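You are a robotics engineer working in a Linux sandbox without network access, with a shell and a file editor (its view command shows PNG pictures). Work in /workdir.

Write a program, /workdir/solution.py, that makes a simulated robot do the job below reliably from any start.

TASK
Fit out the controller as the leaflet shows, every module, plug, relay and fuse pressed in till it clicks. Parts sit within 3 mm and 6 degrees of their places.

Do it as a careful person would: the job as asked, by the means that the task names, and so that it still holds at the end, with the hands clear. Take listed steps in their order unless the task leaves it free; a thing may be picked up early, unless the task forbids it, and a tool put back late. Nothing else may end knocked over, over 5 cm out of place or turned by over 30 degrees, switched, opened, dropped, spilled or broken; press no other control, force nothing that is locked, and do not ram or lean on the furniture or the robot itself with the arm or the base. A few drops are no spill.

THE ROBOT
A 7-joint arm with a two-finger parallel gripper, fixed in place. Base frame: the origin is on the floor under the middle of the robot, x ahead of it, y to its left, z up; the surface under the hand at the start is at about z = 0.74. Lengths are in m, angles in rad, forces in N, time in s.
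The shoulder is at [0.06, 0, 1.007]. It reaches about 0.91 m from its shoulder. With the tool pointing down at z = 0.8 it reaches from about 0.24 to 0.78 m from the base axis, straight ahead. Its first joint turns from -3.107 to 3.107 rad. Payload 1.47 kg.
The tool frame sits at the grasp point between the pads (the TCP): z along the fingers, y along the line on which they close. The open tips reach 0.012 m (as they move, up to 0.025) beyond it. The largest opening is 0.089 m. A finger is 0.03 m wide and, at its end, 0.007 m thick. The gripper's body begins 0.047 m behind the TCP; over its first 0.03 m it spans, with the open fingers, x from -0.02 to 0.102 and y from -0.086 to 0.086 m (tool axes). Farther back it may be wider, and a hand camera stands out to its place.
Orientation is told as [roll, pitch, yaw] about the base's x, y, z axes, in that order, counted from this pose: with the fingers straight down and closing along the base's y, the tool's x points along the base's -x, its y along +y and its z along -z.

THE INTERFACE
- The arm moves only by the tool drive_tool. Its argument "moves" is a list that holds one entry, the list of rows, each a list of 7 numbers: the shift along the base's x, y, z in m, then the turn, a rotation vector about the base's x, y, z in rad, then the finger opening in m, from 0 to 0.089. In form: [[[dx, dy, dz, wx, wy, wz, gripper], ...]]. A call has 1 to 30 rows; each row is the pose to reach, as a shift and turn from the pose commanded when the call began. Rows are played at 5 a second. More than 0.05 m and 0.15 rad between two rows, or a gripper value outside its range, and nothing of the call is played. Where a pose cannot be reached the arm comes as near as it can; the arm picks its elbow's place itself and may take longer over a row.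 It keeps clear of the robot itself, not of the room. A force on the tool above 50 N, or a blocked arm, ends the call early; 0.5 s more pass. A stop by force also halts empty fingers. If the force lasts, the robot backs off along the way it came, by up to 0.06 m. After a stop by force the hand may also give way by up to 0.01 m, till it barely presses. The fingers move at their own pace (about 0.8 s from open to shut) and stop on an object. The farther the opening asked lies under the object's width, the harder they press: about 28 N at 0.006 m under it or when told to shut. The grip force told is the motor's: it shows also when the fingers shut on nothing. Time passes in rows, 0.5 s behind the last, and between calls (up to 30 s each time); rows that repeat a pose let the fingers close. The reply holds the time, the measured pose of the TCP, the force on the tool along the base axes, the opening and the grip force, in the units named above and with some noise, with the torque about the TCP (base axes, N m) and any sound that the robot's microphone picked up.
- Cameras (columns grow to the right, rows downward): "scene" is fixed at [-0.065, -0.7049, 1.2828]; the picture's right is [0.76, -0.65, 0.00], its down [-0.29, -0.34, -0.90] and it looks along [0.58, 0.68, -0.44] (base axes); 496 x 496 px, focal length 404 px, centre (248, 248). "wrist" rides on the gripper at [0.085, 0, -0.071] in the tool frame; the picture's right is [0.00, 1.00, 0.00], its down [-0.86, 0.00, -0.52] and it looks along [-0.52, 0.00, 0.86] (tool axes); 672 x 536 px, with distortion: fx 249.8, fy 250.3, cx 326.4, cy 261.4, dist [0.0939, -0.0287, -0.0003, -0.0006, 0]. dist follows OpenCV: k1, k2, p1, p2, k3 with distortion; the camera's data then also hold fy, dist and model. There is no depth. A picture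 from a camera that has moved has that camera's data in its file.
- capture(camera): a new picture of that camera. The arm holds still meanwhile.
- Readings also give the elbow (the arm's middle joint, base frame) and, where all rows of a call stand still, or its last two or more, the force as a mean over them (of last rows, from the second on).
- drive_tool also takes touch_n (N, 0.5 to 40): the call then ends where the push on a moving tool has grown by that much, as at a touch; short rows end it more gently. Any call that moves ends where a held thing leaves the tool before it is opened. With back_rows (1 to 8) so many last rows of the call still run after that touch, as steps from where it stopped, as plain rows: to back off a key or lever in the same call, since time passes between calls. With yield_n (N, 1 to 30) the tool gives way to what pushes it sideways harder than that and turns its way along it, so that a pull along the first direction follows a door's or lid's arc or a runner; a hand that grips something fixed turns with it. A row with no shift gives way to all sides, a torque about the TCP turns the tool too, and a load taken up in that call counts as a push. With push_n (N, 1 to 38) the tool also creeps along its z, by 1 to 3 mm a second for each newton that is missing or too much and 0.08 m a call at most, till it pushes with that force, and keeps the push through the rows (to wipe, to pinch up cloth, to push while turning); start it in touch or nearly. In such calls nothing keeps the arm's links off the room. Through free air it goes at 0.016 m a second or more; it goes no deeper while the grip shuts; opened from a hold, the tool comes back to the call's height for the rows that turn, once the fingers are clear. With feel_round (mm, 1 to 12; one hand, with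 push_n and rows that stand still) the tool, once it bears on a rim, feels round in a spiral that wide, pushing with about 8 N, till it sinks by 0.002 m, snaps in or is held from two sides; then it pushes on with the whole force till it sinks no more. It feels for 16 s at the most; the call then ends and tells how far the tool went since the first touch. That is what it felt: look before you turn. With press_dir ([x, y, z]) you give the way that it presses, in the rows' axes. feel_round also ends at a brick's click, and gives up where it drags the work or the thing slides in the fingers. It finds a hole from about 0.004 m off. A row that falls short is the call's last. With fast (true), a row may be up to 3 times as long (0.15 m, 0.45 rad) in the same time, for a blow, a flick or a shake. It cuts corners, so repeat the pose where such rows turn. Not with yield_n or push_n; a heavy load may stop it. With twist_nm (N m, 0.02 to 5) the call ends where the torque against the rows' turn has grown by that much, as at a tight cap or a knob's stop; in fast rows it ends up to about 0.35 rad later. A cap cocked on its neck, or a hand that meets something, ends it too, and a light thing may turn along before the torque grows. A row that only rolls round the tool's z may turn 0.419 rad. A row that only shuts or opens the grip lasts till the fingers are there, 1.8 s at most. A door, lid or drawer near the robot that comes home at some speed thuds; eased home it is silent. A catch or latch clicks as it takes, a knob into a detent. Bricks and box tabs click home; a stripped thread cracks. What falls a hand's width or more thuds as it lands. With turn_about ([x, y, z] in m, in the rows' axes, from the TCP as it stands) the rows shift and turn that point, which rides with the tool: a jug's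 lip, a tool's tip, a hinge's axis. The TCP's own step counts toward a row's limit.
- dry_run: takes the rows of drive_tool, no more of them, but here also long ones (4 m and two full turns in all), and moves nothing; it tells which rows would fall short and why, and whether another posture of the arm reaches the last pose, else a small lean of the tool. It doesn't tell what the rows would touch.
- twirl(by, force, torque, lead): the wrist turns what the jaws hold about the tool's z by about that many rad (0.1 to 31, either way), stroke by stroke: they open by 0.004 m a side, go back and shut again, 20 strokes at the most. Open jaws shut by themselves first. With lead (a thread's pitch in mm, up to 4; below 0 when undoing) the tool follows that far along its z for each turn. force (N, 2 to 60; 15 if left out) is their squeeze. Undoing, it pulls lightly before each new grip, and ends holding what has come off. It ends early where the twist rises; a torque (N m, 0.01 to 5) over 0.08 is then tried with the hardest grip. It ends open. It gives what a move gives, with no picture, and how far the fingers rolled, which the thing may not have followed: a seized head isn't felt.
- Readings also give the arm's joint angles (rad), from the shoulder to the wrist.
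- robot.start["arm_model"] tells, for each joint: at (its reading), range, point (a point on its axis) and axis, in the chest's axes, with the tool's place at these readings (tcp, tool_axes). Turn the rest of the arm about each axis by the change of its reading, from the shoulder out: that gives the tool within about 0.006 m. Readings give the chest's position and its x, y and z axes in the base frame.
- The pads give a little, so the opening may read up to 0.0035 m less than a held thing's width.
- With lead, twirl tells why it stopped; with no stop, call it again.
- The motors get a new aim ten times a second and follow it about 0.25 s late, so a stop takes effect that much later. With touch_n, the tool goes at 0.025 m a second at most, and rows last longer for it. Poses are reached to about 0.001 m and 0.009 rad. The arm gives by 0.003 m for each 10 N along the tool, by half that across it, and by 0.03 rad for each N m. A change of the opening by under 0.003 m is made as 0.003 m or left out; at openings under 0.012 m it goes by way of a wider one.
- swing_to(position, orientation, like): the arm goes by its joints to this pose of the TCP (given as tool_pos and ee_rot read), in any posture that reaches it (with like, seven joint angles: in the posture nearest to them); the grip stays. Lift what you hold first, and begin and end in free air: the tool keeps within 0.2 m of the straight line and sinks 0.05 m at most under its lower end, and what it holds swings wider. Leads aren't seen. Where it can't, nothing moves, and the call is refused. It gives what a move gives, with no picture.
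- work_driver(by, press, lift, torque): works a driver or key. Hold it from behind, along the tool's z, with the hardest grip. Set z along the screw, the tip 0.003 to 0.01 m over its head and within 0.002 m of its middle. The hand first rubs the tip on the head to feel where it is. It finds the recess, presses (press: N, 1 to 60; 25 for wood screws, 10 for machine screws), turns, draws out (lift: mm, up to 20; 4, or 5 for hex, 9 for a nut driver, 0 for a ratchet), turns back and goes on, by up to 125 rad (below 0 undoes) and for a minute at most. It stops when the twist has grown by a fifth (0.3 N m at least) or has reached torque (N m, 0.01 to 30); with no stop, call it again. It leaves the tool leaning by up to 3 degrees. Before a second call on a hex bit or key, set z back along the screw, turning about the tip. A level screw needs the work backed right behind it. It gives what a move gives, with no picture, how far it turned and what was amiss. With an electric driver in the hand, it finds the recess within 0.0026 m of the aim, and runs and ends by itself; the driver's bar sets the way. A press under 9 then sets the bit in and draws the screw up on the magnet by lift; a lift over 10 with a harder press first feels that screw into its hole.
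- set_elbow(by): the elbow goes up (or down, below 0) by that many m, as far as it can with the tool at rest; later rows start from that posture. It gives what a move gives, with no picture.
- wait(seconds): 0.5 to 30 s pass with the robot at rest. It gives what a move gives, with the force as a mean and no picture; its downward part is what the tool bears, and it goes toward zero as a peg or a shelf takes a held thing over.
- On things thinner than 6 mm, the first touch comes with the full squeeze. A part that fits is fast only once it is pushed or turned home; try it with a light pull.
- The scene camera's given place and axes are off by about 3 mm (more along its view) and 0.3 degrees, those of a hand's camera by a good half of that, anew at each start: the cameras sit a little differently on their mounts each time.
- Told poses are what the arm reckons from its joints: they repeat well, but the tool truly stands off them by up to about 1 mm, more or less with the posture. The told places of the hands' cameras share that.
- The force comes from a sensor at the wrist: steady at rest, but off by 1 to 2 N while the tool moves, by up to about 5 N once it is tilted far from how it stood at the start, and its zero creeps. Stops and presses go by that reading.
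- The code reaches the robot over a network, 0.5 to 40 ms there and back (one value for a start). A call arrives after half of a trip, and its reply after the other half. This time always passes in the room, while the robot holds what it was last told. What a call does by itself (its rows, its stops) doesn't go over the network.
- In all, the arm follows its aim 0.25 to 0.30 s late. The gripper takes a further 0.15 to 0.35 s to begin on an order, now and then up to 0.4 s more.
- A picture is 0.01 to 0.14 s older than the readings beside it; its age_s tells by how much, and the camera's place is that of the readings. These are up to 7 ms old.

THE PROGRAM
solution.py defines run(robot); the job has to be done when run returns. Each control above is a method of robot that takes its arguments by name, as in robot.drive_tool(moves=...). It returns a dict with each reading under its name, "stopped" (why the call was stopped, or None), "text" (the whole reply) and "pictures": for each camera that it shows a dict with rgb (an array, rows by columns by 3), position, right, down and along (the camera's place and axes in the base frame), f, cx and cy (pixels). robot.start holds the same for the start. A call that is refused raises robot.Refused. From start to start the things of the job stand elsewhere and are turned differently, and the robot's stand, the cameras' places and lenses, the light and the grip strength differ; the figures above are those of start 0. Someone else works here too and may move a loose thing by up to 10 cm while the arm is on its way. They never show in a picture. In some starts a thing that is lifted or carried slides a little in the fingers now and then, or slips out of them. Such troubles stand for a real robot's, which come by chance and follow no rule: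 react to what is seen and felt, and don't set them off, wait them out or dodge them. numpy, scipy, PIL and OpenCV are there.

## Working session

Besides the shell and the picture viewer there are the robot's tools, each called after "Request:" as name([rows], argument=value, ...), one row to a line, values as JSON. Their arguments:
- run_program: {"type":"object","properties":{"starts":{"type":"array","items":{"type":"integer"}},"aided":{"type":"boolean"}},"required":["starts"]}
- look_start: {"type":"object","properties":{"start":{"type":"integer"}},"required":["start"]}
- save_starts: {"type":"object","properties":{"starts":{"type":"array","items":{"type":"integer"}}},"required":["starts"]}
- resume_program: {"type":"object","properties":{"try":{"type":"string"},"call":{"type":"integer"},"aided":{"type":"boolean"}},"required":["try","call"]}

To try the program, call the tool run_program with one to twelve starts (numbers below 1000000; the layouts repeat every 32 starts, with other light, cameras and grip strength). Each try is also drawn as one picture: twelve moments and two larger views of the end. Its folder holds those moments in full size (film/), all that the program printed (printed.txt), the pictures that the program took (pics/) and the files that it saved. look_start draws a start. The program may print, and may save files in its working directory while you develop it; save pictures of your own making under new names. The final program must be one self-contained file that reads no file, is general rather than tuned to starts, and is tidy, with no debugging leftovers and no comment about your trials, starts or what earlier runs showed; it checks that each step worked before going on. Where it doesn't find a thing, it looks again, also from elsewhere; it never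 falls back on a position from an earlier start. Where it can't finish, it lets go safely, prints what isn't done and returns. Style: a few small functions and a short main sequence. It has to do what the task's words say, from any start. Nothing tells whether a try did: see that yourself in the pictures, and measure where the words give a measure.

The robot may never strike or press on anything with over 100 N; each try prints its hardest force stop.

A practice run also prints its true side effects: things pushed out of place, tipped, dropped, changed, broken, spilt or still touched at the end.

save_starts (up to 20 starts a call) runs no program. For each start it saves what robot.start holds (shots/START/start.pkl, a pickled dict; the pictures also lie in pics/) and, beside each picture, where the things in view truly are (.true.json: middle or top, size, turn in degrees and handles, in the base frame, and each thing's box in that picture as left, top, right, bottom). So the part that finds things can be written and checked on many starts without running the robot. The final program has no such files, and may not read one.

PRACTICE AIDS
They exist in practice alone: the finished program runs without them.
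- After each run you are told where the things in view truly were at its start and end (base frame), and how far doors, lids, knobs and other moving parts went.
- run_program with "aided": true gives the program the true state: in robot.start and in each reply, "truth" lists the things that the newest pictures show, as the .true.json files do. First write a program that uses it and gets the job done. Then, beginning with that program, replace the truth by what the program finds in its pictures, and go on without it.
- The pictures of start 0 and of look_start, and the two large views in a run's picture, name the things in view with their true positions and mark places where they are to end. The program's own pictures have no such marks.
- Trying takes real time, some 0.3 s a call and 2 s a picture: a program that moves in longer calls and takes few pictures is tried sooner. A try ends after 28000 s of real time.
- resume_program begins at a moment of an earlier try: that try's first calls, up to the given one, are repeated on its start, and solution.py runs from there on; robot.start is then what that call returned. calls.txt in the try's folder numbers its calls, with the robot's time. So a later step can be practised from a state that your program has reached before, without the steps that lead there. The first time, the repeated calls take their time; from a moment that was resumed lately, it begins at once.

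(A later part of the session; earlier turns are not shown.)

```bash
cd /workdir && cat src/45_cell.py src/50_main.py; cat hooks.py dev.py
```

```text
# ---------------------------------------------------------------- what is known of the table

Hold = namedtuple("Hold", "part axis held view")
SURE, DOUBTFUL, LOST, MISSING, HELD, SEATED = "sure", "doubtful", "lost", "missing", "held", "seated"
EVERYWHERE = grid(np.arange(0.25, 0.98, 0.006), np.arange(-0.61, 0.6, 0.006), TABLE + np.array([0.012, 0.03, 0.05]))
SURVEY = [(0.72, 0.2), (0.68, 0.38), (0.56, 0.4), (0.4, 0.36), (0.42, 0.15),
          (0.42, -0.17), (0.4, -0.38), (0.56, -0.42), (0.68, -0.42), (0.72, -0.24)]


class Part:
    """One part of the kit: its last known pose and how far that can be trusted."""

    def __init__(self, kind):
        self.kind, self.pose, self.state = kind, None, MISSING


class Cell:
    """The arm, its camera and all that stands on the table."""

    def __init__(self, robot):
        self.robot, self.arm = robot, Arm(robot)
        self.eye = Eye(robot.start["pictures"]["wrist"], self.arm.tool)
        self.parts = [Part(kind) for kind in ORDER for _ in kind.seats]
        self.board, self.board_boxes, self.leaflet_boxes, self.hold = None, [], [], None

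    def among(self, *states):
        return [part for part in self.parts if part.state in states]

    def solids(self, skip=None):
        return [box for part in self.among(SURE, DOUBTFUL, SEATED) if part is not skip
                for box in placed(part.pose, part.kind.bulk)]

    def obstacles(self, skip=None):
        return ROOM + self.board_boxes + self.leaflet_boxes + self.solids(skip)

    def match(self, part, views):
        return Match(part.kind, views, self.solids(part), self.board_boxes, self.leaflet_boxes)

    def check(self, arrived=True):
        """Make sure that a move arrived and that the hand still has what it had."""
        if self.hold and self.arm.gap < self.hold.part.kind.size[self.hold.axis] - 0.005:
            part, self.hold = self.hold.part, None
            part.pose, part.state = self.arm.tool, LOST
            raise Trouble("it slipped out of the fingers")
        if not arrived:
            raise Trouble("the hand did not get where it should")

    def travel(self, goal, opening=None, wary=False):
        """Go to a tool pose, or to the lowest clear one above it, and change the opening on the way."""
        arm, hold = self.arm, self.hold
        riding = hand_boxes(arm.gap) + (placed(hold.held, hold.part.kind.bulk) if hold else hand_boxes(opening))
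        for _ in range(4):
            rise, swings = plan_route(arm, goal, riding, self.obstacles() + (CLUTTER if wary else []))
            if not rise:
                break
            self.check(arm.drive(raised(arm.tool, rise + 3 * MM)))
        if not hold and opening != arm.opening:
            arm.set_fingers(opening)
        for swing in swings:
            self.check(arm.swing(*swing))
        arm.rest()

    def look(self):
        return View(self.eye, self.robot.capture(camera="wrist")["pictures"]["wrist"], self.arm.gap)

    def views_from(self, stands):
        """Pictures from those of some (camera place, yaw, pitch) that the arm can reach."""
        for place, yaw, pitch in stands:
            try:
                self.travel(pose(place, attitude(yaw, pitch)) @ pose(-CAMERA), OPEN, wary=True)
            except Trouble:
                continue
            yield self.look()

    def views_round(self, spot, distance):
        """Three pictures of a spot from different sides."""
        ways = [(heading(spot) + yaw, pitch) for yaw, pitch in
                [(-0.8, 0.6), (0, 0.05), (0.8, 0.6), (0, 0.6), (-0.4, 0.9), (0.4, 0.9), (0, 1.1)]]
        stands = [(spot - distance * attitude(yaw, pitch - 0.28)[:, 2], yaw, pitch) for yaw, pitch in ways]
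        return list(itertools.islice(self.views_from(stands), 3))

    def find_fixtures(self):
        """Find the leaflet and the board, and calibrate the camera on the board's contacts."""
        for y in (0, 0.1, -0.1):
            views = list(self.views_from([((0.57, y, 1.08), 0, 0.85), ((0.58, y, 1.06), 0, 0.3)]))
            self.eye.table = np.median(views[-1].image[views[-1].open * views[-1].on_table > 0.99], 0)
            board_worth, board = find_board(views[-1])
            leaflet_worth, leaflet = find_leaflet(views, board)
            if board_worth > 0.7 and leaflet_worth > 0.5:
                break
        else:
            raise Trouble("the controller and its leaflet are not to be seen")
        self.leaflet_boxes = placed(leaflet, LEAFLET)
        stands = [(apply(board, np.array([(x, y, 0.195)]))[0], heading(board[:3, 0]) + yaw, 0.25) for x, y, yaw in
                  [(0.02, -0.09, 0), (0, -0.13, -0.7), (0, -0.02, 0.7), (0, 0.02, -0.7), (0, 0.13, 0.7), (-0.02, 0.09, 0)]]
        self.board = calibrate(self.eye, list(self.views_from(stands)), board)
        self.board_boxes = placed(self.board, BOARD)

    def confirm(self, part, views):
        """Bring a part's pose up to date from pictures, or note that it is no longer there."""
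        match = self.match(part, views)
        match.focus(part.pose[:3, 3])
        if match.used and match.colours(part.pose[None])[0, 1] > 0.55 * len(match.used):
            frame = match.refine(part.pose)
            if match.quality(frame).sum() < 0.45:
                part.state = LOST
            else:
                part.pose = frame

    def review(self, views, spot, radius):
        """Check the loose parts round a spot against some pictures."""
        for part in self.among(SURE, DOUBTFUL):
            if length((part.pose[:3, 3] - spot)[:2]) < radius:
                self.confirm(part, views)

    def search(self, part, views, region):
        """Look for a part in some pictures; tell how well they show it, 0 if they don't."""
        worth, frame = find_part(self.match(part, views), region)
        if worth < 0.33:
            return 0
        if not part.kind.keyed and frame[:3, 0] @ self.board[:3, 0] < 0:
            frame = frame @ pose(axes=turn(UP * np.pi))
        part.pose, part.state = frame, DOUBTFUL
        return worth

    def survey(self):
        """Look over the whole table for the parts whose places are not known."""
        spots = np.array(SURVEY) + RANDOM.uniform(-0.015, 0.015, (len(SURVEY), 2))
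        views = list(self.views_from([((x, y, 1.02), np.arctan2(y, x), 0.35) for x, y in spots]))
        self.review(views, np.zeros(3), np.inf)
        for part in self.among(LOST, MISSING):
            part.state = MISSING
            if self.search(part, views, EVERYWHERE) > 0.5 and part.pose[2, 2] > 0.999:
                part.state = SURE

    def examine(self, part):
        """Look for a part where it was last, from high up if it is lost and from close by otherwise."""
        distance, radius = (0.3, 0.22) if part.state is LOST else (0.19, 0.05)
        spot, doubtful = np.r_[part.pose[:2, 3], TABLE + 0.02], part.state is DOUBTFUL
        views, part.state = self.views_round(spot, distance), MISSING
        near = EVERYWHERE[length((EVERYWHERE - spot)[:, :2]) < radius]
        if views and self.search(part, views, near) and doubtful:
            part.state = SURE
        self.review(views, spot, radius)

    def locate(self, kind):
        """Make sure where a part of a kind is, and of all that has been moved."""
        for _ in range(12):
            wanted = [part for part in self.parts if part.kind is kind]
            doubtful = [part for part in wanted if part.state is DOUBTFUL]
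            if self.among(LOST) or doubtful:
                self.examine((self.among(LOST) + doubtful)[0])
            elif any(part.state is SURE for part in wanted):
                return [part for part in wanted if part.state is SURE]
            else:
                self.survey()
        raise Trouble("it is nowhere to be seen")


# ---------------------------------------------------------------- the job

def choose(cell, kind, seat):
    """The part to take next and its move: one for the seat, or else a neighbour that is in its way."""
    parts, kinematics = cell.locate(kind), cell.arm.kinematics
    for planner in (lambda *job: best_grip(*job, pushing=True), plan_move):
        for part in sorted(parts, key=lambda part: length(part.pose[:3, 3] - seat[:3, 3])):
            move = planner(kind, part.pose, seat, cell.obstacles(part), kinematics)
            if move:
                return part, move
    gaps = {other: length(other.pose[:3, 3] - parts[0].pose[:3, 3]) for other in cell.among(SURE, DOUBTFUL)}
    for other in sorted(gaps, key=gaps.get)[1:4]:
        obstacles = cell.obstacles(other)
        for spot in free_spots(cell.obstacles()):
            move = best_grip(other.kind, other.pose, pose((*spot[:2], other.pose[2, 3]), other.pose[:3, :3]),
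                             obstacles, kinematics)
            if move:
                return other, move
    parts[0].state = DOUBTFUL
    raise Trouble("the hand has no room to take it")


def pick(cell, part, move):
    """Take a part with the planned grip, looking at it on the way."""
    arm, planned, width = cell.arm, part.pose, part.kind.size[move.axis]
    cell.travel(raised(planned @ move.grip, 0.07), min(OPEN, width + 2 * PLAY))
    cell.review([cell.look()], planned[:3, 3], 0.13)
    if cell.among(LOST) or apart(part.pose, planned)[0] > 0.004:
        raise Trouble("things are not where they were")
    if not arm.drive(part.pose @ move.grip, touch_n=6):
        part.state = LOST
        raise Trouble("the fingers met something")
    cell.confirm(part, [cell.look()])
    if part.state is LOST:
        raise Trouble("it is not between the fingers")
    cell.check(arm.drive(part.pose @ move.grip))
    arm.set_fingers(0)
    if not width - 0.004 < arm.gap < width + 0.002:
        arm.set_fingers(width + 2 * PLAY)
        part.state = LOST
        raise Trouble("the fingers did not shut on it squarely")
    held = inverse(arm.tool) @ part.pose
    square = turn(np.cross(held[:3, move.axis] * np.sign(held[1, move.axis]), (0, 1, 0)))
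    cell.hold = Hold(part, move.axis, pose(held[:3, 3] * (1, 0, 1), square @ held[:3, :3]), cell.look())
    part.state = HELD


def measure_hold(cell):
    """Where the part now sits in the hand."""
    part, axis, held, before = cell.hold
    likeness, held = follow_slide(part.kind, held, axis, before, cell.look())
    cell.check()
    return held


def carry(cell, goal, height):
    """Bring the held part to a height above a goal; returns the tool pose that puts it at the goal."""
    cell.travel(raised(goal, height) @ inverse(cell.hold.held))
    tool = goal @ inverse(measure_hold(cell))
    cell.check(cell.arm.drive(raised(tool, height), touch_n=8))
    return tool


def release(cell, frame, state):
    """Let go of the held part, which is at a pose, and rise from it."""
    (part, axis, _, _), cell.hold = cell.hold, None
    part.pose, part.state = frame, state
    cell.arm.set_fingers(part.kind.size[axis] + 2 * PLAY)
    cell.arm.drive(raised(cell.arm.tool, 0.055))


def set_down(cell, rest):
    """Stand the held part on the table."""
    tool = carry(cell, rest, 0.012)
    cell.arm.drive(raised(tool, -4 * MM), touch_n=3)
    cell.check()
    release(cell, rest, DOUBTFUL)


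def press_on_top(cell, part):
    """Press a part that stands in its socket home with the fingertips."""
    opening, top = (0.012, 35 * MM) if part.kind.keyed else (0, part.kind.size[2] / 2)
    tool = part.pose @ pose(UP * (top + tip_length(opening)), attitude(0, 0))
    cell.travel(raised(tool, 0.02), opening)
    cell.check(cell.arm.drive(raised(tool, part.kind.depth + 3 * MM), touch_n=6))
    snapped = cell.arm.push(tool, 32)
    cell.arm.drive(raised(cell.arm.tool, 0.055))
    return snapped


def misfit(cell, part):
    """How far and how askew a picture shows a part off its seat."""
    match = cell.match(part, [cell.look()])
    match.focus(part.pose[:3, 3])
    spread = np.array([0.5 * MM, 0.5 * MM, 2 * MM, 0.03, 0.03, 0.01])
    return apart(climb(lambda frames: match.edges(frames)[:, 0], part.pose, spread, 140, 10, 0.01)[1], part.pose)


def insert(cell, seat):
    """Push the held part into its socket until it snaps."""
    arm, part = cell.arm, cell.hold.part
    for _ in range(3):
        snapped = arm.push(carry(cell, seat, part.kind.depth + 4 * MM), 26)
        cell.check()
        if snapped or (arm.tool @ measure_hold(cell) - seat)[2, 3] < part.kind.depth - 2 * MM:
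            break
    else:
        raise Trouble("it does not enter its socket")
    release(cell, seat, SEATED)
    for _ in range(3):
        distance, angle = misfit(cell, part)
        if snapped and distance < 0.0025 and angle < 0.09:
            return
        snapped = press_on_top(cell, part) or snapped
    part.state = DOUBTFUL
    raise Trouble("it does not snap home")


def let_go(cell):
    """Put back what the hand still holds, and rise clear of the parts."""
    arm = cell.arm
    try:
        if cell.hold:
            set_down(cell, cell.hold.part.pose)
    except Trouble:
        if cell.hold:
            arm.drive(raised(arm.tool, TABLE - arm.tool[2, 3]), touch_n=3)
            release(cell, arm.tool @ cell.hold.held, LOST)
    arm.drive(raised(arm.tool, np.clip(TABLE + 0.12 - arm.tool[2, 3], 0, 0.06)))


def fit(cell, kind, seat):
    """Bring a part of a kind into a seat, starting afresh whenever something goes wrong."""
    for _ in range(14):
        try:
            part, move = choose(cell, kind, seat)
            pick(cell, part, move)
            if move.goal is seat:
                insert(cell, seat)
                return True
            set_down(cell, move.goal)
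        except Trouble as trouble:
            print(f"{kind.name}: {trouble}")
            let_go(cell)
    return False


def run(robot):
    cell, steps = Cell(robot), [(kind, seat) for kind in ORDER for seat in kind.seats]
    try:
        cell.find_fixtures()
        while steps and fit(cell, steps[0][0], cell.board @ steps[0][1]):
            steps.pop(0)
        cell.travel(pose((0.45, 0, 1.0), attitude(0, 0)), OPEN)
    except Trouble as trouble:
        print(trouble)
    print("Not fitted: " + ", ".join(kind.name for kind, _ in steps) if steps else "All parts are fitted.")


# ================= dev hooks
import pickle, time, zlib
np.set_printoptions(precision=1, suppress=True, linewidth=200)
_NAMES={'grey power module':'power module','orange supply plug':'supply plug','black processor module':'processor module','purple memory key':'memory key','blue input module':'input module','blue terminal plug':'blue plug','red output module':'output module','red terminal plug':'red plug','yellow analogue module':'analogue module','yellow terminal plug':'yellow plug','green bus module':'bus module','green terminal plug':'green plug','plug-in relay':'relay'}
class _D: n=0; t0=time.time(); time=0; truth=None; cell=None; log=open('log.txt','w',buffering=1)
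_print=print
def _log(*a): _print(f'[{_D.time:.0f}|{time.time()-_D.t0:.0f}|p{_D.n}]',*a,file=_D.log)
def print(*a): _log('PRINT',*a); _print(*a)
def _P(P): return 'None' if P is None else f'{P[:3,3]*1000} yaw{np.degrees(heading(P[:3,0])):.0f} up{np.round(P[2,:3],2).tolist()}'
def _err(kind,P):
    ts=[t for t in _D.truth or [] if _NAMES.get(t['name'])==kind.name]
    if not ts or P is None: return ''
    t=min(ts,key=lambda t:length(np.array(t['centre'])-P[:3,3]))
    c=(P@np.r_[0.0015*kind.keyed,0,0.0035*kind.keyed,1])[:3]
    return f" ERR{(c-t['centre'])*1000} dyaw{wrapped(heading(P[:3,0])-np.radians(t['yaw']+90))*57.3:.0f} tilt{t['tilt']}"
_note=Arm.note
def _note2(self,reply):
    _note(self,reply); _D.time=reply['time']; _D.reply=reply
    e=[l for l in reply['text'].split('\n') if l and not l.startswith(('time','tool_pos','ee_rot','force','torque','finger_gap','gripper_force','joint','elbow','chest')) and 'mean' not in l]
    e=[x for x in e if 'as much as was asked' not in x]
    if e and _D.time>0: _log('   reply',[x[:110] for x in e])
    if getattr(_D,'goal',None) is not None: _log('     ',(self.tool[:3,3]-_D.goal[:3,3])*1000,self.force,np.degrees(turn_between(_D.goal,self.tool)))
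Arm.note=_note2
_push=Arm.push
def _push2(self,goal,*a):
    _D.goal=goal
    try: r=_push(self,goal,*a)
    finally: _D.goal=None
    _log('  push ->',r); return r
Arm.push=_push2
_swing=Arm.swing
def _swing2(self,goal,joints):
    r=_swing(self,goal,joints)
    if not r or np.abs(self.joints-joints).max()>0.1: _log('   swing',r,np.round(self.joints-joints,2).tolist(),apart(self.tool,goal))
    return r
Arm.swing=_swing2
_drive=Arm.drive
def _drive2(self,goal,**k):
    r=_drive(self,goal,**k)
    if not r and getattr(_D,'goal',None) is None: _log('   drive fell short',(self.tool[:3,3]-goal[:3,3])*1000,np.degrees(turn_between(goal,self.tool)),self.force)
    return r
Arm.drive=_drive2
def _look(self):
    r=self.robot.capture(camera='wrist'); pic=r['pictures']['wrist']; _D.truth=r.get('truth'); _D.cell=self; _D.n+=1
    pickle.dump(dict(pic={k:v for k,v in pic.items() if k!='rgb'},png=cv2.imencode('.png',pic['rgb'])[1],tool=self.arm.tool,gap=self.arm.gap,joints=self.arm.joints,truth=_D.truth,mount=self.eye.mount,to_tool=self.eye.to_tool,table=self.eye.table,board=self.board,leaflet=[tuple(b) for b in self.leaflet_boxes],parts=[(p.kind.name,p.pose,p.state) for p in self.parts],held=self.hold and self.hold.held),open(f'p{_D.n:03d}.pkl','wb'))
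    return View(self.eye,pic,self.arm.gap)
Cell.look=_look
def _wrap(owner,name,before=None,after=None):
    f=getattr(owner,name) if owner else globals()[name]
    def g(*a,**k):
        if before: before(*a,**k)
        r=f(*a,**k)
        if after: after(r,*a,**k)
        return r
    setattr(owner,name,g) if owner else globals().__setitem__(name,g)
_wrap(None,'find_board',after=lambda r,*a:_log('board',round(r[0],2),_P(r[1])))
_wrap(None,'find_leaflet',after=lambda r,*a:_log('leaflet',round(r[0],2),_P(r[1])))
_wrap(None,'calibrate',after=lambda r,eye,*a:_log('calibrated',_P(r),eye.mount[:3,3]*1000))
_wrap(None,'find_part',after=lambda r,m,*a:_log(' find',m.kind.name,round(r[0],2),_P(r[1]),_err(m.kind,r[1])))
_wrap(Match,'refine',after=lambda r,m,f:_log('  refine',m.kind.name,np.round(m.quality(r),2).tolist(),'moved',(r-f)[:3,3]*1000,_err(m.kind,r),'DENIED' if m.quality(r).sum()<0.45 else ''))
_wrap(None,'choose',after=lambda r,cell,kind,seat:_log('MOVE',r[0].kind.name,'seat' if r[1].goal is seat else 'to '+_P(r[1].goal),'from',_P(r[0].pose),'axis',r[1].axis,f'lean {np.degrees(np.arccos(min(1,-(r[0].pose@r[1].grip)[2,2]))):.0f} twist {twist(r[0].pose@r[1].grip):.1f} tip',(r[1].grip@np.r_[0,0,tip_length(r[0].kind.size[r[1].axis]),1])[:3]*1000))
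_wrap(None,'follow_slide',after=lambda r,kind,held,axis,before,now:_log('  slide',round(r[0],2),(inverse(held)@r[1])[:3,3]*1000,np.degrees(turn_between(held,r[1])),_err(kind,now.tool@r[1])))
_wrap(None,'misfit',after=lambda r,cell,part:_log('  misfit',round(r[0]*1000,1),round(r[1]*57.3,1),_err(part.kind,part.pose)))
_wrap(None,'press_on_top',before=lambda cell,part:_log('  PRESS',part.kind.name))
_wrap(None,'pick',after=lambda r,cell,*a:_log('  gripped',cell.arm.gap,_D.reply['gripper_force']))
_wrap(Cell,'examine',before=lambda cell,part:_log(' EXAMINE',part.kind.name,part.state))
_wrap(Cell,'survey',before=lambda cell:_log(' SURVEY'))
import pickle, glob, sys, time, json, os
for f in sorted(glob.glob('/workdir/src/[1-5]*.py')): exec(compile(open(f).read(),f,'exec'))
np.set_printoptions(precision=2,suppress=True,linewidth=200)
NAMES={'grey power module':'power module','orange supply plug':'supply plug','black processor module':'processor module','purple memory key':'memory key','blue input module':'input module','blue terminal plug':'blue plug','red output module':'output module','red terminal plug':'red plug','yellow analogue module':'analogue module','yellow terminal plug':'yellow plug','green bus module':'bus module','green terminal plug':'green plug','plug-in relay':'relay'}
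KIND={k.name:k for k in ORDER}
def tpose(t):
    kind=KIND[NAMES[t['name']]]
    R=turn(UP*np.radians(t['yaw']+90)); p=np.array(t['centre']); p[2]=t['foot_top_z'][0]+kind.size[2]/2
    if kind.keyed: p=p-R[:,0]*0.0015
    return kind,pose(p,R)
def pk(f): return pickle.load(open(f,'rb'))
def truth0(s): return [tpose(t) for t in json.load(open(f'/workdir/shots/{s}/pics/000_scene.true.json'))['things']]
import viz
def rec(run,n):
    r=pk(f'/workdir/runs/{run}/p{n:03d}.pkl'); r['pic']['rgb']=cv2.imdecode(r['png'],1); return r
def rview(run,n,eye=None):
    r=rec(run,n)
    if eye is None: eye=Eye(r['pic'],r['tool']); eye.mount=r['mount']; eye.table=r['table']; eye.to_tool=r.get('to_tool',eye.to_tool)
    v=View(eye,r['pic'],r['gap']); v.r=r; return v
def draw(v,boxes,im,col=(255,255,255),sc=1,off=(0,0)):
    for b in boxes:
        c=apply(b.pose,grid(*np.outer(b.half,(-1,1))))
        for i in range(8):
            for j in (1,2,4):
                if i<i^j:
                    u=(v.project(np.linspace(c[i],c[i^j],8))-off+0.5)*sc-0.5
                    if np.abs(u).max()<3000: cv2.polylines(im,[(u*8).astype(np.int32)],False,col,1,cv2.LINE_AA,3)
def sheet(run,ns,crop=(40,420,136,536),cols=4,sc=1,f='v/a.png'):
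    ims=[]
    for n in ns:
        im=np.ascontiguousarray(rec(run,n)['pic']['rgb'][crop[0]:crop[1],crop[2]:crop[3]]); im=cv2.resize(im,None,fx=sc,fy=sc,interpolation=cv2.INTER_AREA if sc<1 else cv2.INTER_CUBIC); cv2.putText(im,str(n),(4,16),0,0.6,(255,0,255),2); ims.append(im)
    ims+=[ims[0]*0]*(-len(ims)%cols)
    viz.save(f,np.vstack([np.hstack(ims[i:i+cols]) for i in range(0,len(ims),cols)]))
```

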